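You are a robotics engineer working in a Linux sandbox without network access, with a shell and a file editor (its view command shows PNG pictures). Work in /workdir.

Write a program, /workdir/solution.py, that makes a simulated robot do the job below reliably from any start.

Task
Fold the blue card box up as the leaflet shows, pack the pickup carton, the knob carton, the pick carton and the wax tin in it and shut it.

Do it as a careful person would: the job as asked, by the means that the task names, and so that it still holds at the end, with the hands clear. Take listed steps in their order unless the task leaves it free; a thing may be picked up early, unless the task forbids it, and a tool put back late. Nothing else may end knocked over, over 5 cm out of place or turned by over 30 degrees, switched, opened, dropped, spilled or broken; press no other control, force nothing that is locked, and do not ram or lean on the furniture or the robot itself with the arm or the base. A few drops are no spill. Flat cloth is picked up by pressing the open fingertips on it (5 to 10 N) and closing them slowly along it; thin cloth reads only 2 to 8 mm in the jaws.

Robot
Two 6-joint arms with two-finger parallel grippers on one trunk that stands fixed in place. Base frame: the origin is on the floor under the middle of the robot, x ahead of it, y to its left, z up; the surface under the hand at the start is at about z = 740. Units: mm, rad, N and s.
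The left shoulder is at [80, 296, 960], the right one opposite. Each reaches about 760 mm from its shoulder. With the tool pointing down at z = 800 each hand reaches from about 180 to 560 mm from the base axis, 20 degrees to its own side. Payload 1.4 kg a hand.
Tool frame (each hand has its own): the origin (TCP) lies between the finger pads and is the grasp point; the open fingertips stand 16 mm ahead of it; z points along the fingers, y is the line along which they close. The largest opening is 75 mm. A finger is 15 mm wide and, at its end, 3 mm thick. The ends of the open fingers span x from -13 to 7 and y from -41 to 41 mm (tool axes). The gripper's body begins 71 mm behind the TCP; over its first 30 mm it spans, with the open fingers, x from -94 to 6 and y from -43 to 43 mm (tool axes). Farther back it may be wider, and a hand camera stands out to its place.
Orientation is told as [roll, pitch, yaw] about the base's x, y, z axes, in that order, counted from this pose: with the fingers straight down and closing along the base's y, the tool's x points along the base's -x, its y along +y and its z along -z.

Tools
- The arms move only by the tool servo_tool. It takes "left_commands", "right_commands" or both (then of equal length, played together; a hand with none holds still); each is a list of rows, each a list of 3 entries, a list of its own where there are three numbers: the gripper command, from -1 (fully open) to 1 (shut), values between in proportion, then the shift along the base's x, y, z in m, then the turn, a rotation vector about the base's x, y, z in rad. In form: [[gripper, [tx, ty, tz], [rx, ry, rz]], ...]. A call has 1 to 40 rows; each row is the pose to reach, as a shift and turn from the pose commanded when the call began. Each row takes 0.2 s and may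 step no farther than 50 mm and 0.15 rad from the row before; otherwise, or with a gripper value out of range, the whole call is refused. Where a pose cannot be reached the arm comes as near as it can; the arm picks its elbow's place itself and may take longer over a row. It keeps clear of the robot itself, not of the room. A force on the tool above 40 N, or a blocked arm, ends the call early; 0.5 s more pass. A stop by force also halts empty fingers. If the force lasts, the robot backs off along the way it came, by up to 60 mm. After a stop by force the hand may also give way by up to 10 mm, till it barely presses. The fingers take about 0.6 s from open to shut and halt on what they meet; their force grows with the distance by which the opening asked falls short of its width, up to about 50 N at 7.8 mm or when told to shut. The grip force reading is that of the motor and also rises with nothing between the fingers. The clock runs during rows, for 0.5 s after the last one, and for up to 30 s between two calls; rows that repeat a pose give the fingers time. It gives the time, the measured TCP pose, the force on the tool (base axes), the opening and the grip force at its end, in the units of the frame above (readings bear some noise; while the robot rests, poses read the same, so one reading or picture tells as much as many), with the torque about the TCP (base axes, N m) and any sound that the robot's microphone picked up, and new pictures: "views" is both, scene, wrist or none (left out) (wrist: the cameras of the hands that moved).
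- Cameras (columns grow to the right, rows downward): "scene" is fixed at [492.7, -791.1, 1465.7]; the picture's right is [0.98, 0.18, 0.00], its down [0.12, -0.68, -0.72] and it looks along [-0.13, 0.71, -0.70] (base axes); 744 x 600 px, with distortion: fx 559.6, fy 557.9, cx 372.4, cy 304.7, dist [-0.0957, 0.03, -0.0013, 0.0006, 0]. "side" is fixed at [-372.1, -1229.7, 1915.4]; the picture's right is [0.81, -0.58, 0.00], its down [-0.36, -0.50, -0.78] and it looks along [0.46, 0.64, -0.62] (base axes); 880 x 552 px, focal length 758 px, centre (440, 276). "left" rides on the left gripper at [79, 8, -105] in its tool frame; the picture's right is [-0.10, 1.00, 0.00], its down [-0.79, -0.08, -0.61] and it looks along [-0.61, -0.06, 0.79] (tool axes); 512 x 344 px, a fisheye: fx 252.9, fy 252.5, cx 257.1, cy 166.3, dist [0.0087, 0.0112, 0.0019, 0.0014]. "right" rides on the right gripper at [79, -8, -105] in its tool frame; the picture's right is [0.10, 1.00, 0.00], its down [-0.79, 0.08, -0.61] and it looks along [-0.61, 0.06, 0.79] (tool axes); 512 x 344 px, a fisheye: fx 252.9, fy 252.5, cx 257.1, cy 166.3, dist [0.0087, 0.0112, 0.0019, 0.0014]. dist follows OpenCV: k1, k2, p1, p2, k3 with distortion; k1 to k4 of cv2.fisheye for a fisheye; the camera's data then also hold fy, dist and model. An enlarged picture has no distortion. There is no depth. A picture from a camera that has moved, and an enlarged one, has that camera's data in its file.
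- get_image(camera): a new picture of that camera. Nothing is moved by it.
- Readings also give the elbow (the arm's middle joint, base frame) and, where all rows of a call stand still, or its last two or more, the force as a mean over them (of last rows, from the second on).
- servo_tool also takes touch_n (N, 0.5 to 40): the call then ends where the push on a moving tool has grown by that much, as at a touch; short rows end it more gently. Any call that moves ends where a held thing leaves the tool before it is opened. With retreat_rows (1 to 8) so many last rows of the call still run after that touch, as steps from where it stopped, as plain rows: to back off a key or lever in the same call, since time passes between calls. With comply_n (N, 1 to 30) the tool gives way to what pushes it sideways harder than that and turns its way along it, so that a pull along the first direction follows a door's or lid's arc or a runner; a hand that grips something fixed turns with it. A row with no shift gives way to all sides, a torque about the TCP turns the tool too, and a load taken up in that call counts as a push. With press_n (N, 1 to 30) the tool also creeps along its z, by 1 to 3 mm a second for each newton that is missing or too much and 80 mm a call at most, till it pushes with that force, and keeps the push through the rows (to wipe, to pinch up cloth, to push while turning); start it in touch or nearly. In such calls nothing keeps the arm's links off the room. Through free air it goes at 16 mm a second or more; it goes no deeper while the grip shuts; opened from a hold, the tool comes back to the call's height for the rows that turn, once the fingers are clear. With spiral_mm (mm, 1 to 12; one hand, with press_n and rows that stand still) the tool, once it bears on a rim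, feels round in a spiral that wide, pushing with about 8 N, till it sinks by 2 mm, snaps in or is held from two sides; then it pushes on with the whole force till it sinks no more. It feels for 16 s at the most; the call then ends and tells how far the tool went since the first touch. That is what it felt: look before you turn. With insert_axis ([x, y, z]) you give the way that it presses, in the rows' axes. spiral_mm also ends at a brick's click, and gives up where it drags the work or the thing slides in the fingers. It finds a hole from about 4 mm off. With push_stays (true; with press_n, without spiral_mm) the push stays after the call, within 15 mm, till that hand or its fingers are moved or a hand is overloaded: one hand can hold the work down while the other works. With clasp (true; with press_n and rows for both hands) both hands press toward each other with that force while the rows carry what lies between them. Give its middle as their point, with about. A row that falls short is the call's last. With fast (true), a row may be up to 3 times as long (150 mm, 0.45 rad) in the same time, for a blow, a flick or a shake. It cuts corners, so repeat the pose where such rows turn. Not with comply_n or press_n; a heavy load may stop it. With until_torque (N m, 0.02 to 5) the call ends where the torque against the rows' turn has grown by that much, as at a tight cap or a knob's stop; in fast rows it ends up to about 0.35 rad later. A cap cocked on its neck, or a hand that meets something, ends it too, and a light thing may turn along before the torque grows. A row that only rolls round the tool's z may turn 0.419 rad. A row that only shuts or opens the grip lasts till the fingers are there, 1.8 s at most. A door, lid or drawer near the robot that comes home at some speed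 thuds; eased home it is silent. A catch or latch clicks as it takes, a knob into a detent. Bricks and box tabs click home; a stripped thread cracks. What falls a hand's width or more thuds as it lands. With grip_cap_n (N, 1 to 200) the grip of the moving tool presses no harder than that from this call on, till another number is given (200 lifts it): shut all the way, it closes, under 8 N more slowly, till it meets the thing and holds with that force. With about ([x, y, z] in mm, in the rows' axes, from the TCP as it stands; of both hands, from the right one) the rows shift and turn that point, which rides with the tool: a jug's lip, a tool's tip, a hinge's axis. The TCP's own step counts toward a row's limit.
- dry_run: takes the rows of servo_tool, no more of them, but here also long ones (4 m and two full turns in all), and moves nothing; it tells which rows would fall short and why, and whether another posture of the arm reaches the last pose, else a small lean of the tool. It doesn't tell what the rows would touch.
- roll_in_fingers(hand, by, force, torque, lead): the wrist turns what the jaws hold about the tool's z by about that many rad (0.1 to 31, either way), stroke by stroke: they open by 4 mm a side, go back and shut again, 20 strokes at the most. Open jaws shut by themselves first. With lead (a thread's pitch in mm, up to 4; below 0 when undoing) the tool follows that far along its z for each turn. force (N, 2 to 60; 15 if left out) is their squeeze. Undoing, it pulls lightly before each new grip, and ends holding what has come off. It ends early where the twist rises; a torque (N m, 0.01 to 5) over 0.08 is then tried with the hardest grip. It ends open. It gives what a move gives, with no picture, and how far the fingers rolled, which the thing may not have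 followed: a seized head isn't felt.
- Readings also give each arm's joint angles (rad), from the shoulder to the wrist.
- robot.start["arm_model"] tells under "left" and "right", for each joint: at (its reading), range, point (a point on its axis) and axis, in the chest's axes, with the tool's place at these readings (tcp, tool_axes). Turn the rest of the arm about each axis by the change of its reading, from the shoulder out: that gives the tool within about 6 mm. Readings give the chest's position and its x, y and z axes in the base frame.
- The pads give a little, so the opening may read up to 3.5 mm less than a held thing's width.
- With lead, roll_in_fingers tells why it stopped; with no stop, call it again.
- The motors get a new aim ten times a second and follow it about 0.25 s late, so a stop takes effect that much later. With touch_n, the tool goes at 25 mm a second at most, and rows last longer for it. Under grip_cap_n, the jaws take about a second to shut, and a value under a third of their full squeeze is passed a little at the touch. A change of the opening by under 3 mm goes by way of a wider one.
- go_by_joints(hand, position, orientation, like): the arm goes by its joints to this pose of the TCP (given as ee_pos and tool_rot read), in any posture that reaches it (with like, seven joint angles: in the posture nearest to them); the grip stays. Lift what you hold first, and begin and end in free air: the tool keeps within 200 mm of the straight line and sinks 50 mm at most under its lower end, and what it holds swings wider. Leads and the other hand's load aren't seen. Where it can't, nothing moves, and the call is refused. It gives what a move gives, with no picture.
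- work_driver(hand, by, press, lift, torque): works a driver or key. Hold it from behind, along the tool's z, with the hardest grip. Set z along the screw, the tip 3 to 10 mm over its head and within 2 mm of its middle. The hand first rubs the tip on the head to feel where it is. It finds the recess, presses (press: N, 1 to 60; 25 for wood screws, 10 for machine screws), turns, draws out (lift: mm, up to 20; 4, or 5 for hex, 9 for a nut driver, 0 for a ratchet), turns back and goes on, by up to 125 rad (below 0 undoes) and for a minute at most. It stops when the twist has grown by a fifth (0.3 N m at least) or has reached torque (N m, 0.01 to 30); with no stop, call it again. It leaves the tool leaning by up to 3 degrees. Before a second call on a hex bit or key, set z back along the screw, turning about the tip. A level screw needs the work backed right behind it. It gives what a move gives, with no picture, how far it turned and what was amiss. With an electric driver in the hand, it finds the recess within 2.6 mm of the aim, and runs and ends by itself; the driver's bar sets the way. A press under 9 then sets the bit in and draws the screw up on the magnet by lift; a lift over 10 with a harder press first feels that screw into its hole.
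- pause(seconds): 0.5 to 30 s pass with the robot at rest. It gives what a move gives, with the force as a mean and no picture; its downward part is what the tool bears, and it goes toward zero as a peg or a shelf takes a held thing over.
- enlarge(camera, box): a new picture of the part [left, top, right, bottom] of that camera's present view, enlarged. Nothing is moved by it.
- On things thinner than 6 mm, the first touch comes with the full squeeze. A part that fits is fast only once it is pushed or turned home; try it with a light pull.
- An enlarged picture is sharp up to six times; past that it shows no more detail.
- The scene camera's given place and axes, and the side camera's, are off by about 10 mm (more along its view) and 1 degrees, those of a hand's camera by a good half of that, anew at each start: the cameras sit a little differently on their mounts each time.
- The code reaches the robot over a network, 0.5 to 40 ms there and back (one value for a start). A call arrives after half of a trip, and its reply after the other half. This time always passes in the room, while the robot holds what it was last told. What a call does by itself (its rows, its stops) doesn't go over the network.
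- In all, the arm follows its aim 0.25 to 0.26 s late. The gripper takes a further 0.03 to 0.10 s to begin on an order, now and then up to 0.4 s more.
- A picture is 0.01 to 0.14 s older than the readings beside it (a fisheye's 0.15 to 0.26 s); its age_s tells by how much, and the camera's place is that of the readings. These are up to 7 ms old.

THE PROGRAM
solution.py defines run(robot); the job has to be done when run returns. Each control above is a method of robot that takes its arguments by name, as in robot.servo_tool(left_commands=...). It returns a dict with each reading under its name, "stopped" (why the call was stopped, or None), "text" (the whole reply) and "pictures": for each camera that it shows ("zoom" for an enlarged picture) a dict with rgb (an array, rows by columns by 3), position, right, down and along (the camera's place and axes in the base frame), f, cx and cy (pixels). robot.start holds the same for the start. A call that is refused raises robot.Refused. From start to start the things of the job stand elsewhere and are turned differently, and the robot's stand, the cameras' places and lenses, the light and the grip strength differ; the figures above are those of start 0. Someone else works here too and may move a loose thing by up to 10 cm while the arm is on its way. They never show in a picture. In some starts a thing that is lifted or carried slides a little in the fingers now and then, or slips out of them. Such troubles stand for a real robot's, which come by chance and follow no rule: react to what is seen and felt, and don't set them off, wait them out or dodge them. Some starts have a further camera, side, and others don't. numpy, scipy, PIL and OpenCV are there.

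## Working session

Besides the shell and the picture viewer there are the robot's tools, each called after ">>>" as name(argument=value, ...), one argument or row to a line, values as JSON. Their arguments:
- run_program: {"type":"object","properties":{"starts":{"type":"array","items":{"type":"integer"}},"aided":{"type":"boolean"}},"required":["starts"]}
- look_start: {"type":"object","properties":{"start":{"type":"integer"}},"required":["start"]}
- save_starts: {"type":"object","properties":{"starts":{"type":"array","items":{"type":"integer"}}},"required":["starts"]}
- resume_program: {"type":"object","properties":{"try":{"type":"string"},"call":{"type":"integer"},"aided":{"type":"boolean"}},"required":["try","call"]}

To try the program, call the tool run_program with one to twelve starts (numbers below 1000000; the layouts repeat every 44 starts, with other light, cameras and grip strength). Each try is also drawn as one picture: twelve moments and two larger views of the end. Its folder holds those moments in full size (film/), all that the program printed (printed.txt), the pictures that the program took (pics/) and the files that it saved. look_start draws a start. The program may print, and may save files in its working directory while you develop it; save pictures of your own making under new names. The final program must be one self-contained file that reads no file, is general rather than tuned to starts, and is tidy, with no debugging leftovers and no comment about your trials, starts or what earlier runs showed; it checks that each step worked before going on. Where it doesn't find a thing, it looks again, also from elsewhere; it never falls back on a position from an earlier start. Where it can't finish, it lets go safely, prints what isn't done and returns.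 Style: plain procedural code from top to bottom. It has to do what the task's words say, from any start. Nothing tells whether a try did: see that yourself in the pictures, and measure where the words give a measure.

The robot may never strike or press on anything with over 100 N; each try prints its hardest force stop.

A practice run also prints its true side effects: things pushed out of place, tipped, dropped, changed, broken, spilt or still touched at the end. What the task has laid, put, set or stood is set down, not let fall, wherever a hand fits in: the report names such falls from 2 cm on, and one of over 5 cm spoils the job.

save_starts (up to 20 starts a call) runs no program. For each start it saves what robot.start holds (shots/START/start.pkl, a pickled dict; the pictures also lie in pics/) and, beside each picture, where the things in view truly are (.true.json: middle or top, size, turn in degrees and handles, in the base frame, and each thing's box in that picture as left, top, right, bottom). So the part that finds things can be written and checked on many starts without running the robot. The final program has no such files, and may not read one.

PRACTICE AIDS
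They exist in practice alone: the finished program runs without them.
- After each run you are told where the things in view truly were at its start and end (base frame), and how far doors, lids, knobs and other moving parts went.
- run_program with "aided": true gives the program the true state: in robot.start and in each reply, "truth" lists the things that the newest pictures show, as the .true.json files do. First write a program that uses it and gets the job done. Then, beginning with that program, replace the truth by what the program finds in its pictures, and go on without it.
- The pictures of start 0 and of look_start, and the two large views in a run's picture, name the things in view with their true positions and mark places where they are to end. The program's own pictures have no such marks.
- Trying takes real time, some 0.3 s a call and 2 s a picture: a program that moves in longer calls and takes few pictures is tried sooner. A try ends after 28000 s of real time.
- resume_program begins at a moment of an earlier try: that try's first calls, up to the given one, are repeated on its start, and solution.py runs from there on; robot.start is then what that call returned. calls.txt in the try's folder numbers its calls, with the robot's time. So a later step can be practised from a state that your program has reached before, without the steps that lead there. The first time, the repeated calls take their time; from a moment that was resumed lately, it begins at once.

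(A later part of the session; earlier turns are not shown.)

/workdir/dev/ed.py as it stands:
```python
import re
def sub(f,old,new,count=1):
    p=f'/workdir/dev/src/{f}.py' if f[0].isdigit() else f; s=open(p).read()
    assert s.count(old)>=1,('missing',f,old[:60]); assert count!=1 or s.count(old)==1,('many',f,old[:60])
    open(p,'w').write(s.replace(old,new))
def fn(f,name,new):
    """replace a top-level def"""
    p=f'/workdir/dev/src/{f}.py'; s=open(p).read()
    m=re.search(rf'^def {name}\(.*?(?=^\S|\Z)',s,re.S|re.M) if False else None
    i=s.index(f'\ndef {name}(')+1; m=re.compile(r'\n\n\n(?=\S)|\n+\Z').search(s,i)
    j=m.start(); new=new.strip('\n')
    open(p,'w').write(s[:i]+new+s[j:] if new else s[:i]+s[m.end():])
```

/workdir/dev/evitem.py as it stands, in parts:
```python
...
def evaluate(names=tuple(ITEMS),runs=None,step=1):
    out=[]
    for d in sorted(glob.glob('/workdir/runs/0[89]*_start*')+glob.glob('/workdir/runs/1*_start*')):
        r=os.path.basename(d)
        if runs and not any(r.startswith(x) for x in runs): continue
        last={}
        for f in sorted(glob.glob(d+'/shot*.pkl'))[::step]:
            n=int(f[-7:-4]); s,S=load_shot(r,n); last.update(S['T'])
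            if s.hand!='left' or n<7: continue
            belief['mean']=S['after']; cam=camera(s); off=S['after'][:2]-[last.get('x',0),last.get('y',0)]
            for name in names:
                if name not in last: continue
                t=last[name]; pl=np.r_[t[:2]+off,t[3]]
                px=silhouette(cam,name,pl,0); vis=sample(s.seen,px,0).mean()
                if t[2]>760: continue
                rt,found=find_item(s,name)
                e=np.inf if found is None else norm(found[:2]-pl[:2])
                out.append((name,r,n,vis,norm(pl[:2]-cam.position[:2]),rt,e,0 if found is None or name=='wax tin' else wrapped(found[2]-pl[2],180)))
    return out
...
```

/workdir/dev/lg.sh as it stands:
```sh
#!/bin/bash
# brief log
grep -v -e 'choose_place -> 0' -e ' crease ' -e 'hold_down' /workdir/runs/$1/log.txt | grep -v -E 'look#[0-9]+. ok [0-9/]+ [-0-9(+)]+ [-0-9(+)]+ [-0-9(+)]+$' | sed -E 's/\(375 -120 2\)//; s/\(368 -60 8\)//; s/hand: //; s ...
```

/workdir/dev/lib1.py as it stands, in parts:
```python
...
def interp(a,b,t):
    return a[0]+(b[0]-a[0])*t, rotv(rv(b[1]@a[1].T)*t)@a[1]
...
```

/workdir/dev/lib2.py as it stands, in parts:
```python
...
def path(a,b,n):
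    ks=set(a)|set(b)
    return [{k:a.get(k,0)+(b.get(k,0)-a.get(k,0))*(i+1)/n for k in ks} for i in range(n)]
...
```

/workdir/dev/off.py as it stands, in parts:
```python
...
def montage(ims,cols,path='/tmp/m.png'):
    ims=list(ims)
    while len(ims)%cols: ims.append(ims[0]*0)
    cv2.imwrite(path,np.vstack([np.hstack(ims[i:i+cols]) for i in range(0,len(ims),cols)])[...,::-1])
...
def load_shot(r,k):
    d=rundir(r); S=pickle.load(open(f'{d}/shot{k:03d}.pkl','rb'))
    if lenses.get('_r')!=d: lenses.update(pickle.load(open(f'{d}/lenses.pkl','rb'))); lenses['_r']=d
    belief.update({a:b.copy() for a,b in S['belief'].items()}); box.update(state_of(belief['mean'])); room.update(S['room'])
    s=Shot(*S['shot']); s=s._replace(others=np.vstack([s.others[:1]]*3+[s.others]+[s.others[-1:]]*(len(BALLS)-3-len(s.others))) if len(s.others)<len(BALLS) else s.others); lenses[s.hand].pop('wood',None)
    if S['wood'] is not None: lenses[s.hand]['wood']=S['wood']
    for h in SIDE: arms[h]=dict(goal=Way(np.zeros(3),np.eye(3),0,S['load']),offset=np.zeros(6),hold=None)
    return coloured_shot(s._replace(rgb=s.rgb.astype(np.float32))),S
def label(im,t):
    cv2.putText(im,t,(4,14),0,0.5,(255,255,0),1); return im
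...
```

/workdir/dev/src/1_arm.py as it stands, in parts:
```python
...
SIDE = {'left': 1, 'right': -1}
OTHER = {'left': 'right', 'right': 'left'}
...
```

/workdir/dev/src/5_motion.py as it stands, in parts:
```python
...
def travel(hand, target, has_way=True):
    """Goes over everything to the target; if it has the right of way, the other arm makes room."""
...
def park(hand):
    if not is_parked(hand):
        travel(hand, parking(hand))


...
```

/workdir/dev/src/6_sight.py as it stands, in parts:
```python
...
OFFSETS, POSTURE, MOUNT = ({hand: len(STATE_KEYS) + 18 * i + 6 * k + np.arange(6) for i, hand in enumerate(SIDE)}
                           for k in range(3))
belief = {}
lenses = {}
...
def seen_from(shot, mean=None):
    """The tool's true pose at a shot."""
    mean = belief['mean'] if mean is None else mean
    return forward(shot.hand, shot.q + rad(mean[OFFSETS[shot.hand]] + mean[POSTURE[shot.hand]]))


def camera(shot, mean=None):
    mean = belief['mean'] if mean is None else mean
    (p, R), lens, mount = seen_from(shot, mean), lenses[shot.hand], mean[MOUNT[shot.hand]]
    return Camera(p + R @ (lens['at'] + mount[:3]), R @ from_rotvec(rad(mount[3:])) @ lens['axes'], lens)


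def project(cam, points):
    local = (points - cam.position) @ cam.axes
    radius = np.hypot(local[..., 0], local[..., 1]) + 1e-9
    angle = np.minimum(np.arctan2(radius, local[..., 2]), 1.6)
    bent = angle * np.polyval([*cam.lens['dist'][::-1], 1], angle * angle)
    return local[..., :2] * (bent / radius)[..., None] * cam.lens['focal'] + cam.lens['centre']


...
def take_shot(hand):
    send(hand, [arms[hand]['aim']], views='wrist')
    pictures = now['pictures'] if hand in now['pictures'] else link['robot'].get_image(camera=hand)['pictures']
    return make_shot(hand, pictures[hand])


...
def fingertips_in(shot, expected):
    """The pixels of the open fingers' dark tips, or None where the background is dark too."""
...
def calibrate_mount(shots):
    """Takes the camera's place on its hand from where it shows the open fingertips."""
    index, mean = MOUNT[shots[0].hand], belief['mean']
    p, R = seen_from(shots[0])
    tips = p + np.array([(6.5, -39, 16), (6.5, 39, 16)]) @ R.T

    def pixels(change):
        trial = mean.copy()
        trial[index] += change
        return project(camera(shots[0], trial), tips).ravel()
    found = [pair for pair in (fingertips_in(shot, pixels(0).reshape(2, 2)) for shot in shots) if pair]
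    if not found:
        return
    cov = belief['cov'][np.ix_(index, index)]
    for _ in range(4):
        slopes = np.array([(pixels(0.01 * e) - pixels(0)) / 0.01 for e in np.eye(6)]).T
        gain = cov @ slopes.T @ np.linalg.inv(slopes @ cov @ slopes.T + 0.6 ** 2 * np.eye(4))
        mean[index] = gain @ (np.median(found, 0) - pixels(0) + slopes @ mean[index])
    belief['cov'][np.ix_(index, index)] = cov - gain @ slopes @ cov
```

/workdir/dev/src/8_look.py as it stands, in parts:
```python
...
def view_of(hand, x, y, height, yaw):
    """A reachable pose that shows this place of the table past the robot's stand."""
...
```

```bash
cd /workdir/dev; cat src/8_look*; cat off.py; ls /workdir /workdir/runs 2>/dev/null | tail -30
```

```text
# ---------------------------------------------------------------- looking

def viewpoint(target, height, yaw=0, pitch=0, roll=0, gap=75):
    """The pose whose camera, this high over the target, has it in the free half of its picture."""
    R = spin(2, rad(yaw)) @ spin(1, rad(pitch)) @ spin(0, rad(roll)) @ DOWNWARD
    ray = R @ [-sin(20), 0, cos(20)]
    return Way(target + ray * height / ray[2] - R @ [79, 0, -105], R, gap)


def look(hand):
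    """Takes a picture and learns from it. Gives it, and whether it bore the belief out."""
    shot = take_shot(hand)
    fits = study(shot)
    if fits:
        set_offset(hand, rad(belief['mean'][OFFSETS[hand]] + belief['mean'][POSTURE[hand]]))
    return shot, fits


def view_gain(hand, view, wanted):
    """How much of the wanted numbers' doubt a picture from this pose should take away."""
    q = joints_at(hand, view) - arms[hand]['offset']
    shot = masked(Shot(hand, q, view.gap, balls_of(OTHER[hand])))
    edges = edges_in_view(shot, belief['mean'])
    if edges.weight.sum() < 25:
        return 0
    slopes, cov = edge_slopes(shot, belief['mean'], edges), belief['cov'].copy()
    cov[POSTURE[hand]] = cov[:, POSTURE[hand]] = 0
    cov[POSTURE[hand], POSTURE[hand]] = 0.3 ** 2
    after = np.linalg.inv(np.linalg.inv(cov) + slopes.T * edges.weight @ slopes / 3 ** 2)
    return np.log(cov.diagonal()[wanted] / after.diagonal()[wanted]).sum()


def best_view(hands, targets, wanted):
    """Of some free poses drawn by lot, the one that tells most about the wanted numbers."""
    lots, rated = link['lots'], []
    for _ in range(600):
        hand, target = hands[lots.integers(len(hands))], targets[lots.integers(len(targets))]
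        view = viewpoint(target, *lots.uniform([200, -100, -30, -35], [330, 100, 20, 35]), goal(hand).gap)
        balls, least = sweep(hand, [view])
        if (least > 15 and (balls[0, :, 2] - RADII).min() > 825 and off_panels(balls, [box])[0] > 20
                and off_arm(balls, balls_of(OTHER[hand]))[0] > 15 and (view.p + view.R @ lenses[hand]['at'])[0] > 200):
            far = np.abs(joints_at(hand, view) - joints_at(hand, goal(hand))).max()
            rated.append((view_gain(hand, view, wanted) / (1 + 0.12 * far), hand, view))
            if len(rated) == 30:
                break
    if not rated:
        raise Failure('no free view of the box')
    return max(rated, key=lambda option: option[0])[1:]


def inspect(*names):
    """Looks at the box from elsewhere until its place and these folds are known."""
    misses = 0
    for _ in range(8):
        unknown = [name for name in names if doubt(name) > 3.5]
        if not unknown and doubt('x') < 7:
            return
        hand, view = best_view([hand for hand in SIDE if arms[hand]['hold'] is None and not carrying(hand)],
                               [outline(box, name).mean(0) for name in ['floor'] + unknown],
                               [STATE_KEYS.index(key) for key in unknown or ('x', 'y', 'turn')])
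        travel(hand, view)
        if not look(hand)[1]:
            misses += 1
            expect_slide(20)
            if misses % 2 == 0:
                expect(12, {name: box[name] for name in FOLDS if abs(box[name]) > 8 and name not in locked + ['top']})
    raise Failure('the box cannot be made out')


def approach(hand, first):
    """Goes to a move's first way point, as first() gives it, and looks at the box from there."""
    planned = first()
    travel(hand, planned)
    if not look(hand)[1]:
        raise Setback('the box is not as expected')
    far, turned = apart(planned, first())
    if far > 30 or turned > 0.25:
        raise Setback('the box has been moved')


def view_of(hand, x, y, height, yaw):
    """A reachable pose that shows this place of the table past the robot's stand."""
    def rating(view):
        passing = x + ((view.p + view.R @ lenses[hand]['at'])[0] - x) * (PLATE[1, 2] - TABLE) / height
        return min(sweep(hand, [view])[1], 12, passing - PLATE[1, 0] - 20)
    return max((viewpoint(np.array([x, y, TABLE]), height, yaw * share, pitch)
                for share in (1, 0.5, 0) for pitch in (0, -12, 10, 22, -24, -36)), key=rating)


def sight(name):
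    """Finds a spare afresh: where it was last seen, or else anywhere on the table."""
    last = [(*items[name][:2], yaw) for yaw in (0, -45)] if name in items else []
    for x, y, yaw in last + [(x, y, yaw) for yaw in (25, -35) for y in (150, -50, 320) for x in (300, 560)]:
        travel('left', view_of('left', x, y, 290, yaw))
        rating, place = find_item(look('left')[0], name)
        if rating > 0.7:
            items[name] = place
            return
    raise Failure(f'the {name} cannot be found')


def survey():
    """Finds the box, calibrates both arms on it, and maps the table."""
    shots = []
    for hand, places in (('right', ((330, -500), (540, -350), (340, -190))), ('left', ((290, 200), (590, 170), (440, 0)))):
        park(OTHER[hand])
        for x, y in places:
            travel(hand, view_of(hand, x, y, 340, 0))
            shots.append(take_shot(hand))
        calibrate_mount(shots[-len(places):])
    shots = sorted(map(masked, shots), key=lambda shot: -np.count_nonzero((shot.blue > 0.5) & shot.seen))
    for shot in shots:
        study(shot)
    inspect()
    for hand in ('left', 'right'):
        park(OTHER[hand])
        for _ in range(3):
            travel(*best_view([hand], [over_floor(box, 0, v, 0) for v in (100, -50, -220)], OFFSETS[hand]))
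            shots.append(look(hand)[0])
    for hand in SIDE:
        redraw(POSTURE[hand], 0, 0.3)
    map_table(shots)
    for name in ITEMS:
        rating, place = max((find_item(shot, name) for shot in shots), key=lambda found: found[0])
        if rating > 0.75:
            items[name] = place
        else:
            sight(name)
    sort_clutter()


"""offline helpers: loads the sources into this namespace"""
import glob,time,sys,pickle,json,os
exec(''.join(open(f).read() for f in sorted(glob.glob('/workdir/dev/src/[0-9]_*.py'))))
np.set_printoptions(precision=1,suppress=True,linewidth=170)
def boot(r):
    now.clear(); now.update(r)
    for h in SIDE: arms[h]=dict(goal=measured(h),aim=measured(h),lead=np.zeros(6),offset=np.zeros(6),hold=None)
    start_belief(r)
def truth_of(s):
    T={}
    for f in glob.glob(f'/workdir/shots/{s}/pics/*.true.json'):
        for t in json.load(open(f))['things']: T[t['name']]=t
    return T
def overlay(shot,mean=None,k=1.5,g=0.7):
    mean=belief['mean'] if mean is None else mean
    im=(255*(np.clip(shot.rgb,0,255)/255)**g).astype(np.uint8); im[shot.seen==0]//=2
    im=cv2.resize(im,None,fx=k,fy=k,interpolation=cv2.INTER_CUBIC)
    e=edges_in_view(shot,mean); there=agreement(shot,mean)[2]
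    for p,t in zip(e.pixels,there): cv2.circle(im,tuple(np.round((p+.5)*k-.5).astype(int).tolist()),1,(0,255,0) if t else (255,0,0),-1)
    return im
def montage(ims,cols,path='/tmp/m.png'):
    ims=list(ims)
    while len(ims)%cols: ims.append(ims[0]*0)
    cv2.imwrite(path,np.vstack([np.hstack(ims[i:i+cols]) for i in range(0,len(ims),cols)])[...,::-1])
def rundir(r): return glob.glob(f'/workdir/runs/{r}*')[0] if not os.path.isdir(f'/workdir/runs/{r}') else f'/workdir/runs/{r}'
def load_shot(r,k):
    d=rundir(r); S=pickle.load(open(f'{d}/shot{k:03d}.pkl','rb'))
    if lenses.get('_r')!=d: lenses.update(pickle.load(open(f'{d}/lenses.pkl','rb'))); lenses['_r']=d
    belief.update({a:b.copy() for a,b in S['belief'].items()}); box.update(state_of(belief['mean'])); room.update(S['room'])
    s=Shot(*S['shot']); s=s._replace(others=np.vstack([s.others[:1]]*3+[s.others]+[s.others[-1:]]*(len(BALLS)-3-len(s.others))) if len(s.others)<len(BALLS) else s.others); lenses[s.hand].pop('wood',None)
    if S['wood'] is not None: lenses[s.hand]['wood']=S['wood']
    for h in SIDE: arms[h]=dict(goal=Way(np.zeros(3),np.eye(3),0,S['load']),offset=np.zeros(6),hold=None)
    return coloured_shot(s._replace(rgb=s.rgb.astype(np.float32))),S
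def label(im,t):
    cv2.putText(im,t,(4,14),0,0.5,(255,255,0),1); return im
def show(pairs,cols=3,k=1.0,again=False):
    ims=[]
    for r,n in pairs:
        s,S=load_shot(r,n)
        if again: ok=study(s); m=belief['mean']
        else: m=S['after']
        ims.append(label(overlay(s,m,k),f'{r[-7:]} #{n}'))
    montage(ims,cols)
exec(open('/workdir/dev/x/log.py').read().split("def say")[0].split('TRACE=[]')[1])
def T_of(r):
    T={}
    for t in r.get('truth',[]):
        n=t['name']
        if n=='blue card box': T.update(x=t['centre'][0],y=t['centre'][1],turn=wrapped(t['yaw']+180))
        elif 'now' in t and 'blue' in n: T[AB[n[14:]]]=t['now']
        elif n in ITEMS: T[n]=np.r_[t['centre'],t['yaw']]
    return T
_TR={}
def trace(r):
    if r not in _TR: _TR[r]={t['n']:t for t in pickle.load(open(rundir(r)+'/trace.pkl','rb'))}
    return _TR[r]
def at_call(r,n):
    t=trace(r)[n]; now.clear(); now.update(t['r']); box.update(t['box'])
    for h in SIDE: arms[h]={a:Way(*b) if a in('goal','aim') else b for a,b in t['arms'][h].items()}
    return t
def calls(r,a,b,hand=None,name=None,keys=()):
    for n in range(a,b+1):
        if n not in trace(r): continue
        t=at_call(r,n); T=T_of(now); hs=[h for h in SIDE if h+'_commands' in t['k']] or ([hand] if hand else [])
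        for h in hs:
            if hand and h!=hand: continue
            o,ax=hinge(box,name) if name else frame(box)[::-1]
            def loc(w): return (w.p+w.R@TIP-o)@ax
            g,m=goal(h),true_pose(h)
            print(n,h[0],t['k'].get(h+'_commands',t['name']),'goal',loc(g),f'g{g.gap:.0f}','load',g.load[:3]@ax,'err',loc(m)-loc(g),'rot',deg(to_rotvec(m.R@g.R.T))@ax,f"gap {m.gap:.1f} ff {now[h+'_finger_force']:.1f} F",np.array(now[h+'_wrist_force'])@ax,*[f'{short(k)}={T[k]:.0f}' for k in keys if k in T],(now.get('stopped') or '')[:40])
085_start13
085_start18
085_start3
085_start5
085_start7
086_start10
086_start12
086_start3
086_start5
087_start0
087_start10
087_start5
087_start7
088_start0
089_start0
090_start0
091_start0
091_start10
091_start5
091_start7
092_start0
092_start10
092_start3
092_start7
093_start10
094_start10
095_start0
095_start2
095_start3
095_start5
```

```bash
cd /workdir/dev; sed -n 1,200p src/9_steps.py
```

```text
# ---------------------------------------------------------------- handling the spares

FRONT_STATION = dict(x=375, y=-120, turn=2)  # where both arms reach the front best
LID_STATION = dict(x=368, y=-60, turn=8)  # and the lid
FAIR = 3.0  # a plan with this score will do


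def persist(action, *arguments, tries=5):
    """Carries an action out, backing off and beginning it anew after a setback."""
    for attempt in range(tries):
        try:
            if attempt:
                back_off()
            return action(*arguments)
        except Setback as setback:
            reason = setback
    raise Failure(reason)


def open_for(name):
    return min(75, ITEMS[name].width + 26)


def plan_shift(name, targets, pitches):
    """How the left hand takes a spare and sets it down at one of the targets (x, y, turn)."""
    clutter, best = distance_to(things(name)), (NO_PLAN, None)
    yaws = range(0, 360, 30 if ITEMS[name].length == ITEMS[name].width else 180)

    def rate(place, grasp, gap):
        return plan(box, lambda _: [astride_item(place, height, grasp, gap) for height in (4, 85)], [(0, grasp)],
                    clutter=clutter)
    for pitch in pitches:
        take = max((rate(items[name], dict(hand='left', yaw=yaw, pitch=pitch), open_for(name)) for yaw in yaws),
                   key=lambda option: option.score - 0.01 * abs(wrapped(items[name][2] + option.grasp['yaw'])))
        if take.score > max(best[0].score, 0):
            for target in targets:
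                put = rate(target, {**take.grasp, 'yaw': 0}, ITEMS[name].width + 8)
                if min(take.score, put.score, 10) > best[0].score + 1:
                    best = (take._replace(score=min(take.score, put.score), balls=np.vstack([take.balls, put.balls])), target)
        if best[0].score > 9:
            break
    return best


def refind_item(name):
    """Looks at a spare from right above it, or else from elsewhere. Gives its place, turned as it was believed to be."""
    believed, item, above = items[name], ITEMS[name], goal('left')
    rating, place = find_item(look('left')[0], name)
    if rating < 0.6:
        sight(name)
        place = items[name]
    place[2] = believed[2] + wrapped(place[2] - believed[2], 180) * (item.length != item.width)
    items[name] = place
    if norm(place[:2] - believed[:2]) > 30 or abs(place[2] - believed[2]) > 20:
        raise Setback(f'the {name} has been moved')
    if rating < 0.6:
        travel('left', above)
    return place


def pick_up(name, grasp):
    gap, width = open_for(name), ITEMS[name].width
    travel('left', astride_item(items[name], 70, grasp, gap))
    place = refind_item(name)
    move('left', astride_item(place, 36, grasp, gap))
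    settle('left')
    move('left', astride_item(place, 4, grasp, gap), step=10)
    grip('left', 0, 5)
    if abs(opening('left') - width + 1) > 5:
        grip('left', 75)
        move('left', astride_item(place, 70, grasp, 75))
        raise Setback(f'the fingers did not close on the {name}')
    link['laden'] = True
    move('left', astride_item(place, 85, grasp, 0), step=15)


def put_down(name, grasp, target, base):
    """Sets the carried spare down at target(), on something this high. Tells whether it got there."""
    def at(height, gap=0):
        return astride_item(target(), base + height, {**grasp, 'yaw': 0}, gap)
    for way in (lambda: travel('left', at(82)), lambda: look('left'), lambda: move('left', at(40), step=20)):
        if carrying('left'):
            way()
    if not carrying('left'):
        return False
    settle('left')
    move('left', at(1.5), step=8)
    gap = ITEMS[name].width + 8
    grip('left', gap)
    move('left', at(30, gap), step=15)
    move('left', at(82, gap), at(82, 75))
    return True


def shift_item(name, plan, target, base=0.0):
    """Takes a spare to target() and checks where it has come to lie."""
    stand_aside(plan)
    pick_up(name, plan.grasp)
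    arrived = persist(put_down, name, plan.grasp, target, base, tries=3)
    link['laden'] = False
    if arrived:
        items[name] = target()
        rating, place = find_item(look('left')[0], name, base)
        if rating > 0.5:
            items[name] = place
            return
    sight(name)


def drag(hand, way):
    move(hand, way[1])
    settle(hand, 2)
    move(hand, *way[2:5], step=4)
    move(hand, way[5], step=8)
    move(hand, *way[6:8], step=6)
    move(hand, way[8])


def free_spots(name, states):
    """Spots within the left hand's easy reach, clear of all things and of the box in these states."""
    space = distance_to(things(name) | footprint([box, *states])) - np.hypot(*ITEMS[name][:2]) / 2
    reach = norm(MAP - [60, 300], axis=-1)
    rating = np.minimum(space, 32) - 0.03 * norm(MAP - items[name][:2], axis=-1) - 0.15 * np.maximum(170 - MAP[..., 1], 0)
    rating[(space < 3) | (reach > 485) | (MAP[..., 0] < max(room['near'] + 45, 285))] = -np.inf
    spots = []
    while len(spots) < 12 and np.isfinite(rating.max()):
        spots.append(MAP[np.unravel_index(rating.argmax(), rating.shape)])
        rating[norm(MAP - spots[-1], axis=-1) < 30] = -np.inf
    return spots


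def drag_nearer(name, spots):
    """Slides a spare that the fingers cannot close on toward one of the spots."""
    start, item, space = np.r_[items[name][:2], 0], ITEMS[name], distance_to(things(name))
    ends = [start + np.r_[spot - start[:2], 0] * min(1, 140 / norm(spot - start[:2])) for spot in spots]
    end = max(ends, key=lambda end: min(on_map(space, np.linspace(start, end, 8)[2:]).min(), 55) - 0.2 * norm(end - [60, 300, 0]))
    grasps = options(hand=('left',), yaw=(-15, -35, 5), pitch=(-12, -24, -34, -42, -48, -53))
    best = plan(box, lambda grasp: drag_way(start, end, item.height, grasp, 14), grasps)
    if best.score < -4:
        raise Failure(f'the {name} is out of reach')
    stand_aside(best)
    travel('left', drag_way(start, end, item.height, best.grasp, 75)[0])
    start = np.r_[refind_item(name)[:2], 0]
    drag('left', drag_way(start, end, item.height, best.grasp, 14))
    items[name] = end
    sight(name)


def put_aside(name, states=()):
    """Moves a spare to a free spot within easy reach."""
    spots = free_spots(name, states)
    if not spots:
        raise Failure(f'there is no room for the {name}')
    for spot in spots[:5]:
        targets = [np.r_[spot, turn] for turn in (-75, -45, -105, -15, 15, 45, 75)]
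        best, target = plan_shift(name, targets, (0, -12, 12, -24, 24, -34, 32, -42))
        if best.score > FAIR:
            return shift_item(name, best, lambda: target)
    drag_nearer(name, spots)


def in_box(name):
    local = (np.c_[item_outline(name, items[name]), np.full(len(item_outline(name, items[name])), TABLE)]
             - frame(box)[1]) @ frame(box)[0]
    return (np.abs(local[:, :2]) < [104, 84]).all()


def pack(name):
    """Brings a spare within reach, if need be, and sets it down in its place in the box."""
    u, v, turn = ITEMS[name].slot

    def slot(flip):
        return np.r_[over_floor(box, u, v, 0)[:2], box['turn'] + turn + flip]
    for attempt in range(6):
        inspect()
        if in_box(name) and norm(items[name][:2] - slot(0)[:2]) < 16:
            del items[name]
            return
        best, target = plan_shift(name, [slot(0), slot(180)], (0, -12, -21, 12))
        if best.score > (0 if attempt else FAIR):
            flip = target[2] - slot(0)[2]
            shift_item(name, best, lambda: slot(flip), 2 * HALF_CARD)
        elif in_box(name):
            break
        else:
            put_aside(name)
    if not in_box(name):
        raise Failure(f'the {name} does not get into the box')
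    del items[name]


# ---------------------------------------------------------------- placing the box

def displacement(a, b):
    return norm(outline(a, 'lid')[:2] - outline(b, 'lid')[:2], axis=1).mean() / 2 + \
        norm(outline(a, 'floor') - outline(b, 'floor'), axis=1).mean() / 2


def in_the_way(space):
    return [name for name, place in items.items() if on_map(space, item_outline(name, place)).min() < 20]
```

```bash
cd /workdir/dev; cat > t1.py <<'E'
exec(open('off.py').read())
for run in ['095_start2','095_start0','095_start3','095_start5']:
  ims=[]
  for n in range(1,7):
    s,S=load_shot(run,n)
    m=belief['mean'].copy(); m[MOUNT[s.hand]]=0
    p,R=seen_from(s,m)
    tips=p+np.array([(6.5,-39,16),(6.5,39,16)])@R.T
    ex=project(camera(s,m),tips)
    f=fingertips_in(s,ex)
    print(run,n,s.hand,ex.ravel(),None if f is None else np.array(f), S['belief']['mean'][MOUNT[s.hand]])
    if run=='095_start2':
        im=(255*(np.clip(s.rgb,0,255)/255)**0.6).astype(np.uint8).copy()
        for q in ex: cv2.circle(im,tuple(np.round(q).astype(int).tolist()),3,(255,0,0),1)
        if f is not None:
            for q in np.reshape(f,(2,2)): cv2.circle(im,tuple(np.round(q).astype(int).tolist()),3,(0,255,0),1)
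        ims.append(label(im,f'{n} {s.hand}'))
  if ims: montage(ims,3)
E
python3 t1.py; cat x/log.py | head -80
```

```text
095_start2 1 right [189.2 132.7 325.4 144.1] [182.4 130.2 323.1 141.5] [-3.1  2.9  3.5 -0.3 -0.   0.3]
095_start2 2 right [189.2 132.7 325.4 144.1] [182.2 131.4 323.1 141.5] [-3.2  2.8  3.5 -0.3  0.   0.3]
095_start2 3 right [189.2 132.7 325.4 144.1] [182.1 131.3 323.3 142.3] [-1.3  2.8  4.6 -0.3 -0.9  0.4]
095_start2 4 left [188.1 144.3 323.9 133.1] None [-10.9  -5.6  10.4  -0.6  -0.1   1.3]
095_start2 5 left [188.1 144.3 323.9 133.1] [187.3 130.2 318.  135.8] [-9.6 -5.6 11.  -0.6 -0.7  1.3]
095_start2 6 left [188.1 144.3 323.9 133.1] [191.3 147.8 362.2 107.7] [-9.2 -5.4 11.2 -0.6 -0.9  1.3]
095_start0 1 right [189.2 132.8 325.1 143.8] [194.6 140.2 328.6 152.2] [ 4.6 -2.9  1.2 -0.   0.1  0.2]
095_start0 2 left [189.7 143.1 325.9 131.6] [201.3 135.8 343.6 125.3] [-5.5 -8.6  3.5  0.3 -0.1 -0.1]
095_start0 3 right [189.2 132.8 325.1 143.8] None [ 4.8 -2.9  1.3 -0.  -0.   0.1]
095_start0 4 right [189.2 132.8 325.1 143.8] [194.1 143.1 328.4 151.6] [ 5.2 -3.3  1.7 -0.2 -0.2  0.1]
095_start0 5 left [189.7 143.1 325.9 131.6] [201.3 136.  343.7 125.4] [-5.6 -8.6  3.4  0.3  0.  -0.1]
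095_start0 6 left [189.7 143.1 325.9 131.6] None [-5.  -8.4  3.6  0.3 -0.3 -0.1]
095_start3 1 right [188.5 132.6 324.7 144. ] [183.4 137.2 313.5 147.8] [ 5.9  4.3 -4.8 -0.2  0.   0.1]
095_start3 2 right [188.5 132.6 324.7 144. ] [183.6 136.1 313.5 147. ] [ 5.6  4.6 -5.  -0.1  0.2  0.2]
095_start3 3 left [190.7 143.8 326.7 132.6] [191.7 133.  331.8 122.4] [-6.7 -2.4  0.9  0.2 -0.1 -0.2]
095_start3 4 right [188.5 132.6 324.7 144. ] [183.4 137.4 313.5 146.8] [ 5.5  4.6 -5.  -0.1  0.2  0.2]
095_start3 5 left [190.7 143.8 326.7 132.6] None [-6.  -3.   1.2 -0.1 -0.4 -0.3]
095_start3 6 left [190.7 143.8 326.7 132.6] [191.5 133.9 332.3 122.8] [-5.7 -2.7  1.3  0.  -0.5 -0.2]
095_start5 1 right [190.  132.4 326.1 143.9] [196.4 138.  329.2 150.3] [ 4.3 -3.2 -0.8  0.1  0.1 -0.1]
095_start5 2 left [187.6 143.8 323.4 132.3] None [-9.1 -0.8  9.8 -0.  -0.  -0. ]
095_start5 3 right [190.  132.4 326.1 143.9] None [ 4.6 -2.7 -0.6  0.3 -0.1  0. ]
095_start5 4 right [190.  132.4 326.1 143.9] [196.1 139.2 329.2 150.2] [ 4.5 -3.  -0.6  0.2 -0.1 -0. ]
095_start5 5 left [187.6 143.8 323.4 132.3] [180.6 139.1 329.8 127. ] [-8.7 -1.2 10.  -0.1 -0.2 -0.1]
095_start5 6 left [187.6 143.8 323.4 132.3] [180.6 139.4 329.9 126. ] [-8.7 -1.2  9.9 -0.1 -0.2 -0.1]
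# ---- development logging
import pickle,time,traceback,base64
DEV=dict(n=0,depth=0,shots=0,stop=None,resume=None); LOG=open('log.txt','w'); TRACE=[]
AB={'right side':'side-','left side':'side+','right front ear':'front ear-','left front ear':'front ear+','right back ear':'back ear-','left back ear':'back ear+','front wall':'front','wall top':'top','inner wall':'inner','back wall':'back','lid':'lid','right lid wing':'wing-','left lid wing':'wing+','lid flap':'flap'}
SH={'side':'S','front ear':'FE','back ear':'BE','wing':'W','front':'FW','top':'WT','inner':'IW','back':'BW','lid':'LID','flap':'FL'}
def short(n): b=n.rstrip('+-'); return SH.get(b,b)+n[len(b):]
def say(*a): print(f"{DEV['n']:4d} {now.get('time',0):5.0f}",' '*DEV['depth']+' '.join(map(str,a)),file=LOG,flush=True)
def truth():
    T={}
    for t in now.get('truth',[]):
        n=t['name']
        if n=='blue card box': T.update(x=t['centre'][0],y=t['centre'][1],turn=wrapped(t['yaw']+180))
        elif 'now' in t and 'blue' in n: T[AB[n[14:]]]=t['now']
        elif n in ITEMS: T[n]=np.r_[t['centre'],t['yaw']]
    return T
class Spy:
    def __init__(s,r): s.r=r; s.start=r.start; s.Refused=r.Refused
    def __getattr__(s,name):
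        def call(**k):
            r=getattr(s.r,name)(**k); DEV['n']+=1
            TRACE.append(dict(n=DEV['n'],name=name,k={a:(len(b) if isinstance(b,list) else b) for a,b in k.items()},arms={h:dict(arms[h]) for h in arms},box=dict(box),r={a:b for a,b in r.items() if a!='pictures'}))
            t=r['text']
            if r.get('stopped'): say('STOP',r['stopped'][:130])
            for w in ('click','thud','crack','would meet','short of','could not'):
                if w in t: i=t.index(w); say('TEXT',t[max(0,i-50):i+50].replace('\n',' '))
            return r
        return call
def fmt(a):
    if isinstance(a,Plan): return f'P({a.score:.0f} {a.grasp} {a.hold and a.hold[0]})'.replace("'",'')
    if isinstance(a,dict): return '('+' '.join(f'{a[k]:.0f}' for k in ('x','y','turn'))+')' if 'turn' in a else str(a).replace("'",'')
    if isinstance(a,(float,np.floating)): return f'{a:.0f}'
    if isinstance(a,np.ndarray): return str(a.round()) if a.size<5 else '.'
    if isinstance(a,tuple): return ' '.join(map(fmt,a))
    return '.' if callable(a) or isinstance(a,list) else str(a)
def traced(name,result=False,quiet=False):
    f=globals()[name]
    def g(*a,**k):
        if not quiet: say(name,*map(fmt,a))
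        DEV['depth']+=1; t=time.process_time()
        try:
            r=f(*a,**k)
            if result: say(name+' ->',fmt(r),f'{time.process_time()-t:.0f}s')
            return r
        except (Setback,Failure) as e:
            if not hasattr(e,'told'): e.told=1; say('!!',type(e).__name__,str(e)[:130])
            raise
        finally: DEV['depth']-=1
    globals()[name]=g
for n_ in 'fold crease lift bend move_box put_aside drag_nearer pack pick_up put_down sight roll_front seat press_front swing_back lower_lid take_lid_over tuck_flap press_lid back_off hold_down'.split(): traced(n_)
for n_ in 'choose_place make_room squeeze_front'.split(): traced(n_,True,True)
for n_ in 'approach inspect travel'.split(): traced(n_,False,True)
_study,_find,_over=study,find_item,overbend
def overbend(hand,name,grasp,over):
    n=DEV['n']; _over(hand,name,grasp,over); say('overbend',DEV['n']-n,'calls',f'{norm(goal(hand).load[:3]):.0f}N','true',fmt(truth().get(name)))
def study(shot):
    b0={k:v.copy() for k,v in belief.items()}; box0=dict(box); t=time.process_time(); ok=_study(shot); T=truth(); DEV['shots']+=1
    pickle.dump(dict(shot=tuple(shot._replace(rgb=shot.rgb.round().astype(np.uint8),blue=None,contrast=None,seen=None)),belief=b0,after=belief['mean'].copy(),load=goal(shot.hand).load,T=T,n=DEV['n'],room={k:room[k] for k in ('near','far')},wood=lenses[shot.hand].get('wood')),open(f"shot{DEV['shots']:03d}.pkl",'wb'))
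    _,w,th=agreement(shot,belief['mean'])
    pos=' '.join(f"{box[k]:.0f}"+(f"({box[k]-T[k]:+.0f})" if k in T else '') for k in ('x','y','turn'))
    ang=[f"{short(k)}={box[k]:.0f}"+('?' if doubt(k)>3.5 else '')+(f"/{T[k]:.0f}" if k in T else '') for k in FOLDS if abs(box[k]-box0[k])>2.5 or doubt(k)>3.5 or b0['cov'][3+FOLDS.index(k),3+FOLDS.index(k)]>12 or k in T and abs(T[k]-box[k])>3]
    say(f"look#{DEV['shots']}{shot.hand[0]}",'ok' if ok else 'BAD',f'{(w*th).sum():.0f}/{w.sum():.0f}',pos,*ang); return ok
def find_item(shot,name,base=0.0):
    r=_find(shot,name,base); T=truth()
    if DEV['shots']>12: say('item',name,f'{r[0]:.2f}',fmt(r[1]),fmt(T.get(name)))
    return r
def snapshot(k):
    pickle.dump(dict(k=k,n=DEV['n'],shots=DEV['shots'],belief=belief,arms={h:{a:tuple(b) if isinstance(b,Way) else b for a,b in arms[h].items()} for h in arms},box=box,items=items,room=room,locked=locked,wood={h:lenses[h].get('wood') for h in SIDE},lots=link['lots']),open(f'state{k}.pkl','wb'))
def run(robot):
    t0=time.process_time(); spy=Spy(robot); first=0
    if DEV['resume'] and robot.start['time']>1:
        now.update(robot.start); P={}
        for h,l in pickle.loads(base64.b64decode(DEV['lenses'])).items():
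            m=measured(h); A=m.R@l['axes']
            P[h]=dict(position=m.p+m.R@l['at'],right=A[:,0],down=A[:,1],along=A[:,2],f=l['focal'][0],fy=l['focal'][1],cx=l['centre'][0],cy=l['centre'][1],dist=l['dist'],rgb=np.zeros((344,512,3)))
        spy.start={**robot.start,'pictures':P}
    begin(spy)
    pickle.dump({h:{k:v for k,v in lenses[h].items()} for h in SIDE},open('lenses.pkl','wb'))
    if DEV['resume'] and robot.start['time']>1:
        S=pickle.loads(base64.b64decode(DEV['resume'])); first=S['k']; DEV.update(n=S['n'],shots=S['shots']); link['lots']=S['lots']; locked.extend(S.get('locked',[]))
        for a,b in ((belief,'belief'),(box,'box'),(items,'items'),(room,'room')): a.update(S[b])
```

View /tmp/m.png

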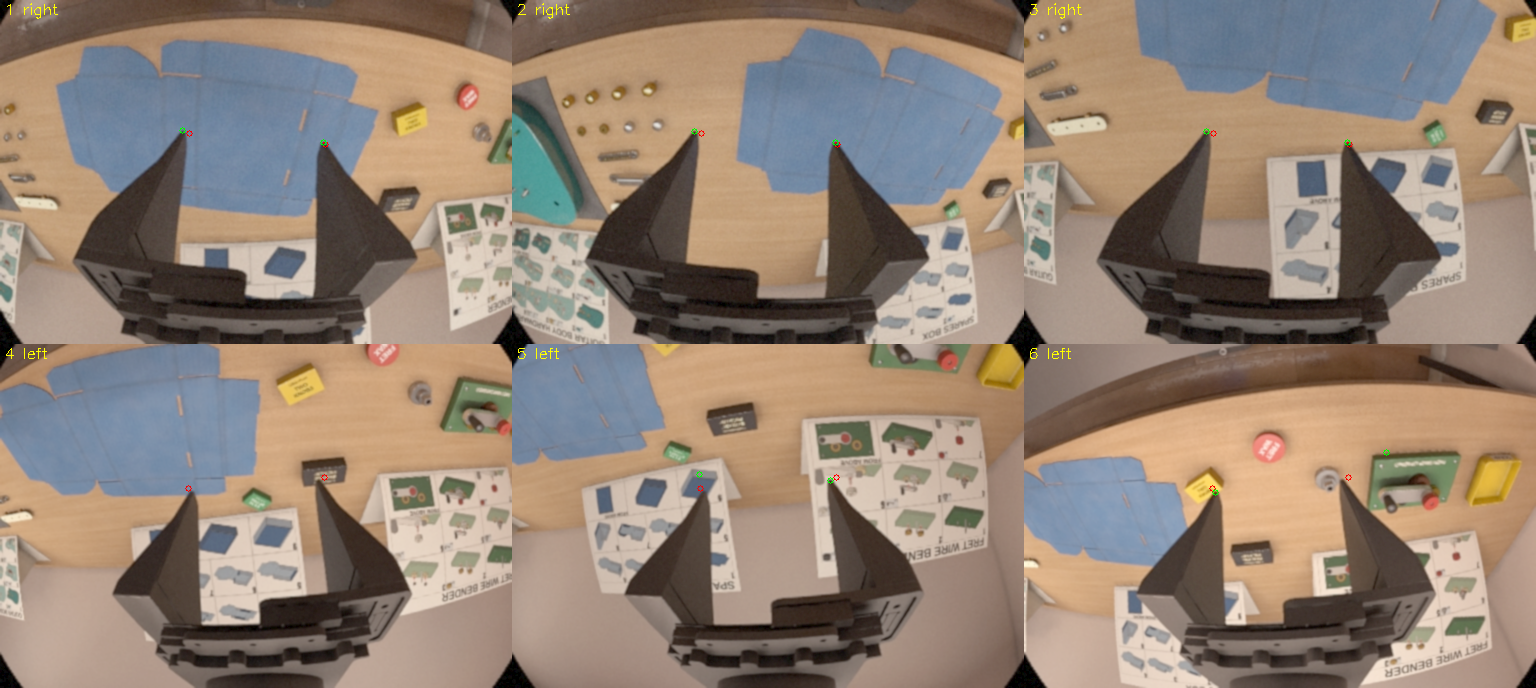

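```bash
cd /workdir/dev; cat > t1.py <<'E'
exec(open('off.py').read())
def tips_in(shots, expected):
    bright = np.max([shot.rgb.max(-1) / np.percentile(shot.rgb.max(-1), 75) for shot in shots], 0)
    dark = np.clip((0.75 - bright) / 0.4, 0, 1)
    labels = ndimage.label(dark > 0.5)[0]
    gripper = labels == np.bincount(labels[-40:, 150:360].ravel(), minlength=2)[1:].argmax() + 1
    found = []
    for column, row in np.round(expected).astype(int):
        window = np.s_[row - 45:row + 55, column - 45:column + 45]
        part = dark[window] * ndimage.binary_dilation(gripper[window], iterations=2)
        widths = part.sum(1)
        top = np.argmax(widths > 2.5)
        if not 0 < top < 90 or widths[top + 8] > 18:
            return None,bright
        middle = (part[top:top + 2] * np.arange(90)).sum() / widths[top:top + 2].sum()
        found += [column - 45 + middle, row - 45 + np.interp(2.5, widths[top - 1:top + 1], [top - 1, top])]
    return found,bright
seen=set(); ims=[]
for d in sorted(glob.glob('/workdir/runs/0[89]*'))[::-1]:
  run=os.path.basename(d); st=run.split('start')[1]
  if st in seen or not os.path.exists(d+'/shot006.pkl') or not os.path.exists(d+'/lenses.pkl'): continue
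  try: sh=[load_shot(run,n)[0] for n in range(1,7)]
  except Exception as e: print(run,e); continue
  seen.add(st)
  for h in SIDE:
    ss=[s for s in sh if s.hand==h]
    if not ss: continue
    m=belief['mean'].copy(); m[MOUNT[h]]=0
    p,R=seen_from(ss[0],m)
    ex=project(camera(ss[0],m),p+np.array([(6.5,-39,16),(6.5,39,16)])@R.T)
    f,b=tips_in(ss,ex)
    print(run,h,len(ss),'comp',None if f is None else np.array(f)-ex.ravel(),'|',*[None if g is None or f is None else np.array(g)-f for g in (fingertips_in(s,ex) for s in ss)])
    im=np.repeat((np.clip(b,0,1.2)*210).astype(np.uint8)[...,None],3,2)[90:220,130:390].copy()
    if f is not None:
        for q in np.reshape(f,(2,2)): cv2.circle(im,tuple(np.round(q-[130,90]).astype(int).tolist()),3,(255,0,0),1)
    ims.append(label(im,st+h[0]))
montage(ims,6)
E
python3 t1.py
```

```text
095_start5 left 3 comp [-7.  -4.4  6.4 -5.3] | None [-0.1 -0.3  0.   0. ] [ 0.  0.  0. -1.]
095_start5 right 3 comp [6.1 6.8 3.1 6.4] | [ 0.2 -1.2  0.  -0. ] None [ 0.   0.  -0.  -0.1]
095_start3 left 3 comp [ 0.8 -9.9  5.7 -9.7] | [ 0.1 -0.9 -0.6 -0.5] None [ 0.   0.  -0.1 -0. ]
095_start3 right 3 comp [ -5.1   4.8 -11.2   3.8] | [-0.  -0.2  0.   0. ] [ 0.2 -1.3 -0.1 -0.8] [ 0.  0. -0. -1.]
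095_start2 left 3 comp [ 3.2  3.4 -5.9  2.8] | None [ -4.  -17.5   0.    0. ] [  0.    0.   44.2 -28.1]
095_start2 right 3 comp [-7.1 -1.3 -2.1 -1.8] | [ 0.2 -1.1 -0.2 -0.8] [ 0.  -0.  -0.2 -0.8] [-0.  -0.1  0.   0. ]
095_start0 left 3 comp [11.5 -7.1 17.7 -6.2] | [ 0.1 -0.2  0.  -0.1] [ 0.   0.   0.1 -0. ] None
095_start0 right 3 comp [ 5.  10.3  3.7  9.7] | [ 0.4 -2.9 -0.2 -1.3] None [ 0.   0.  -0.4 -1.9]
092_start7 left 3 comp [ 0.2  8.8 -1.4 10.2] | None [ 0.  -0.2  0.1 -0.2] [0. 0. 0. 0.]
092_start7 right 3 comp [-7.2 11.  -5.5  9.8] | [ 0.  -0.6  0.   0. ] [ 0.  -0.  -0.  -0.6] [ -0.1  -0.2 -17.2 -42.9]
092_start10 left 3 comp [ 7.   0.6 12.1 -1.3] | None [ 0.   0.   0.  -0.3] [-0.  -0.6 -0.  -0. ]
092_start10 right 3 comp [9.  0.5 7.3 1.4] | [ 0.  -1.3  0.   0. ] [ 0.   0.   0.1 -0.3] None
```

View /tmp/m.png

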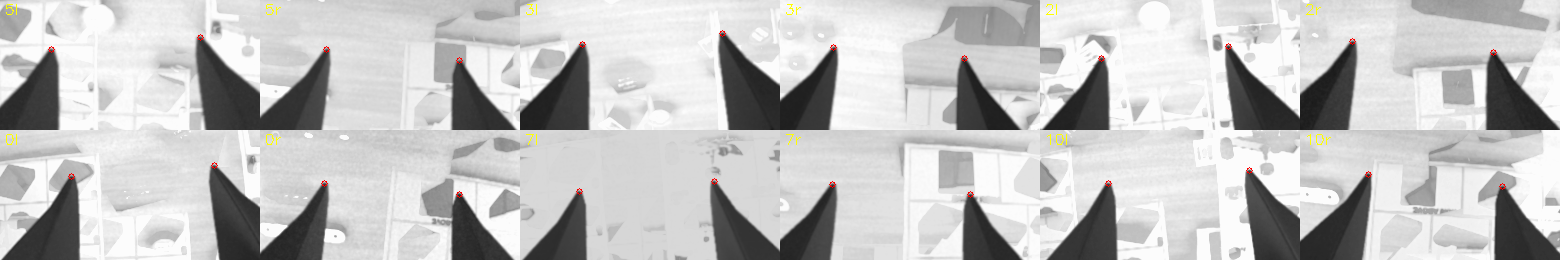

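```bash
cd /workdir/dev; cat > e1.py <<'E'
exec(open('ed.py').read())
fn('6_sight','fingertips_in','''def fingertips_in(shots, expected):
    """The pixels of the open fingers' tips: only the gripper is dark in all of a hand's pictures."""
    bright = np.max([shot.rgb.max(-1) / np.percentile(shot.rgb.max(-1), 75) for shot in shots], 0)
    dark = np.clip((0.75 - bright) / 0.4, 0, 1)
    labels = ndimage.label(dark > 0.5)[0]
    gripper = labels == np.bincount(labels[-40:, 150:360].ravel(), minlength=2)[1:].argmax() + 1
    found = []
    for column, row in np.round(expected).astype(int):
        window = np.s_[row - 45:row + 55, column - 45:column + 45]
        part = dark[window] * ndimage.binary_dilation(gripper[window], iterations=2)
        widths = part.sum(1)
        top = np.argmax(widths > 2.5)
        if not 0 < top < 90 or widths[top + 8] > 18:
            return None
        middle = (part[top:top + 2] * np.arange(90)).sum() / widths[top:top + 2].sum()
        found.append([column - 45 + middle, row - 45 + np.interp(2.5, widths[top - 1:top + 1], [top - 1, top])])
    unlike = np.abs(np.diff(found - expected, axis=0))
    return np.ravel(found) if (unlike < [24, 7]).all() else None
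''')
sub('6_sight','''    """Takes the camera's place on its hand from where it shows the open fingertips."""''','''    """Takes the camera's place on its hand from where it shows the open fingertips. Tells whether it does."""''')
sub('6_sight','''    found = [pair for pair in (fingertips_in(shot, pixels(0).reshape(2, 2)) for shot in shots) if pair]
    if not found:
        return
''','''    found = fingertips_in(shots, pixels(0).reshape(2, 2))
    if found is None:
        return False
''')
sub('6_sight','np.median(found, 0) - pixels(0)','found - pixels(0)')
sub('6_sight','''    belief['cov'][np.ix_(index, index)] = cov - gain @ slopes @ cov
''','''    belief['cov'][np.ix_(index, index)] = cov - gain @ slopes @ cov
    return True
''')
sub('8_look','''    for hand, places in (('right', ((330, -500), (540, -350), (340, -190))), ('left', ((290, 200), (590, 170), (440, 0)))):
        park(OTHER[hand])
        for x, y in places:
            travel(hand, view_of(hand, x, y, 340, 0))
            shots.append(take_shot(hand))
        calibrate_mount(shots[-len(places):])
''','''    for hand, places in (('right', ((330, -500), (540, -350), (340, -190), (250, -300), (430, -100))),
                         ('left', ((290, 200), (590, 170), (440, 0), (250, 50), (380, 320)))):
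        park(OTHER[hand])
        for count, (x, y) in enumerate(places, 1):
            travel(hand, view_of(hand, x, y, 340, 0))
            shots.append(take_shot(hand))
            if count >= 3 and calibrate_mount(shots[-count:]):
                break
''')
E
python3 e1.py; ./lg.sh 095_start0 | tail -75
```

```text
 445 794 bend wing+ 164 
 445 794 make_room -> P(13 {right, flip: -1, along: 0, pitch: 0} (-60, -155)) 1s
 464 826 overbend 6 calls 6N true 166
 468 835 look#69r ok 87/90 370(-1) -63(-4) 7(-1) W+=96/96
 468 835 fold wing- 89 164 170 
 468 835 make_room -> P(14 {right, flip: 1, along: 0, pitch: 3} None) 3s
 469 845 lift wing- right {right, flip: 1, along: 0, pitch: 3}
 489 871 look#71r ok 30/32 369(-2) -64(-4) 7(+0) W-=14/14
 489 871 bend wing- 164 
 489 871 make_room -> P(12 {right, flip: -1, along: 0, pitch: -12} (0, -185)) 3s
 492 886 look#72l ok 41/41 368(-3) -64(-4) 7(+0) IW=90/87
 498 894 look#73r ok 73/74 369(-2) -63(-3) 7(+0) IW=90/87
 499 894 STOP stopped in row 1 (left hand): the arm was blocked (hand on something outside); the commanded pose is now the measured one
 501 897 !! Setback stopped in row 1 (left hand): the arm was blocked (hand on something outside); the commanded pose is now the measured one
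 501 897 back_off
 507 904 bend wing- 164 
 509 908 look#74l ok 102/115 370(-1) -61(-1) 8(+1) IW=90/87
 509 908 make_room -> P(12 {right, flip: -1, along: 0, pitch: -12} (0, -185)) 4s
 511 915 look#75l ok 40/41 369(-2) -62(-2) 7(+0) IW=90/87
 516 920 look#76r ok 73/74 369(-3) -64(-2) 8(-0) IW=90/87
 527 932 overbend 8 calls 5N true 165
 531 941 look#77r ok 86/88 370(-3) -65(-3) 8(-0) IW=90/87 W-=96/95
 531 941 fold flap 52 103 115 
 531 941 make_room -> P(19 {right, flip: -1, along: 0, pitch: 3} None) 1s
 532 948 lift flap right {right, flip: -1, along: 0, pitch: 3}
 550 978 look#79r ok 61/64 370(-3) -67(-3) 8(+0) FL=20/20
 550 978 bend flap 103 
 550 978 make_room -> P(17 {right, flip: -1, along: 0, pitch: 0} (0, -155)) 1s
 553 989 look#80l ok 88/90 371(-2) -67(-3) 8(-0) IW=90/87
 567 1006 overbend 3 calls 4N true 96
 571 1016 look#82r ok 97/110 370(-3) -67(-4) 8(-0) IW=90/87 FL=56/54
 571 1016 == 6 the back wall cpu 92
 571 1016 swing_back
 571 1016 make_room -> P(14 None None) 0s
 574 1027 look#83l ok 111/119 371(-2) -67(-4) 8(-0) IW=90/87
 578 1032 look#84r ok 128/162 371(-2) -68(-5) 8(-0) IW=90/87
 586 1048 look#85r ok 124/142 371(-2) -68(-4) 8(-0) IW=90/87 BW=15 LID=-0 FL=56/54
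 586 1048 == 7 packing cpu 93
 586 1048 pack pickup carton
 586 1048 pick_up pickup carton {left, yaw: 180, pitch: -12}
 588 1054 look#86l ok 23/24 372(-1) -67(-3) 8(-0) IW=90/87
 588 1054 item pickup carton 0.97 [389. 177. 104.] [388. 181. 753. -76.]
 592 1058 STOP stopped in row 6 (left hand): the held thing left the tool; the commanded pose is now the measured one
 596 1063 put_down pickup carton {left, yaw: 180, pitch: -12} . 3
 596 1063 sight pickup carton
 598 1068 look#87l ok 92/94 371(-2) -65(-1) 8(-0) IW=90/87
 598 1068 item pickup carton 0.95 [384. 183. 105.] [384. 183. 753. -75.]
 598 1068 pick_up pickup carton {left, yaw: 180, pitch: -12}
 600 1074 look#88l ok 25/25 371(-2) -65(-1) 8(-0) IW=90/87
 600 1074 item pickup carton 0.96 [385. 180. 104.] [384. 183. 753. -75.]
 606 1082 put_down pickup carton {left, yaw: 180, pitch: -12} . 3
 608 1084 look#89l ok 55/64 371(-2) -63(+1) 8(-0) IW=90/87
 616 1093 look#90l ok 46/51 371(-2) -63(+1) 8(-0) IW=90/87
 616 1093 item pickup carton 0.90 [377. -64. 99.] [376. -52. 756. -82.]
 616 1093 pack knob carton
 616 1093 put_aside knob carton
 616 1093 pick_up knob carton {left, yaw: 180, pitch: 12}
 618 1097 look#91l ok 0/0 371(-2) -63(+1) 8(-0) IW=90/87
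 618 1097 item knob carton 0.95 [244. 146. 146.] [244. 146. 752. -35.]
 625 1105 !! Setback the fingers did not close on the knob carton
 625 1105 back_off
 630 1110 pack knob carton
 632 1113 put_aside knob carton
 632 1113 pick_up knob carton {left, yaw: 180, pitch: 12}
 634 1115 look#93l ok 0/0 369(-4) -66(-2) 8(-0) IW=90/87
 634 1115 item knob carton 0.00 None [244. 48. 752. -38.]
 634 1115 sight knob carton
 636 1118 item knob carton 0.93 [245. 47. 143.] [244. 48. 752. -38.]
 636 1118 !! Setback the knob carton has been moved
 636 1118 back_off
 640 1122 pack knob carton
 642 1126 look#95r ok 127/132 371(-2) -65(-1) 8(-0) IW=90/87
 642 1126 put_aside knob carton
 642 1126 drag_nearer knob carton .
 642 1126 !! Failure the knob carton is out of reach
```

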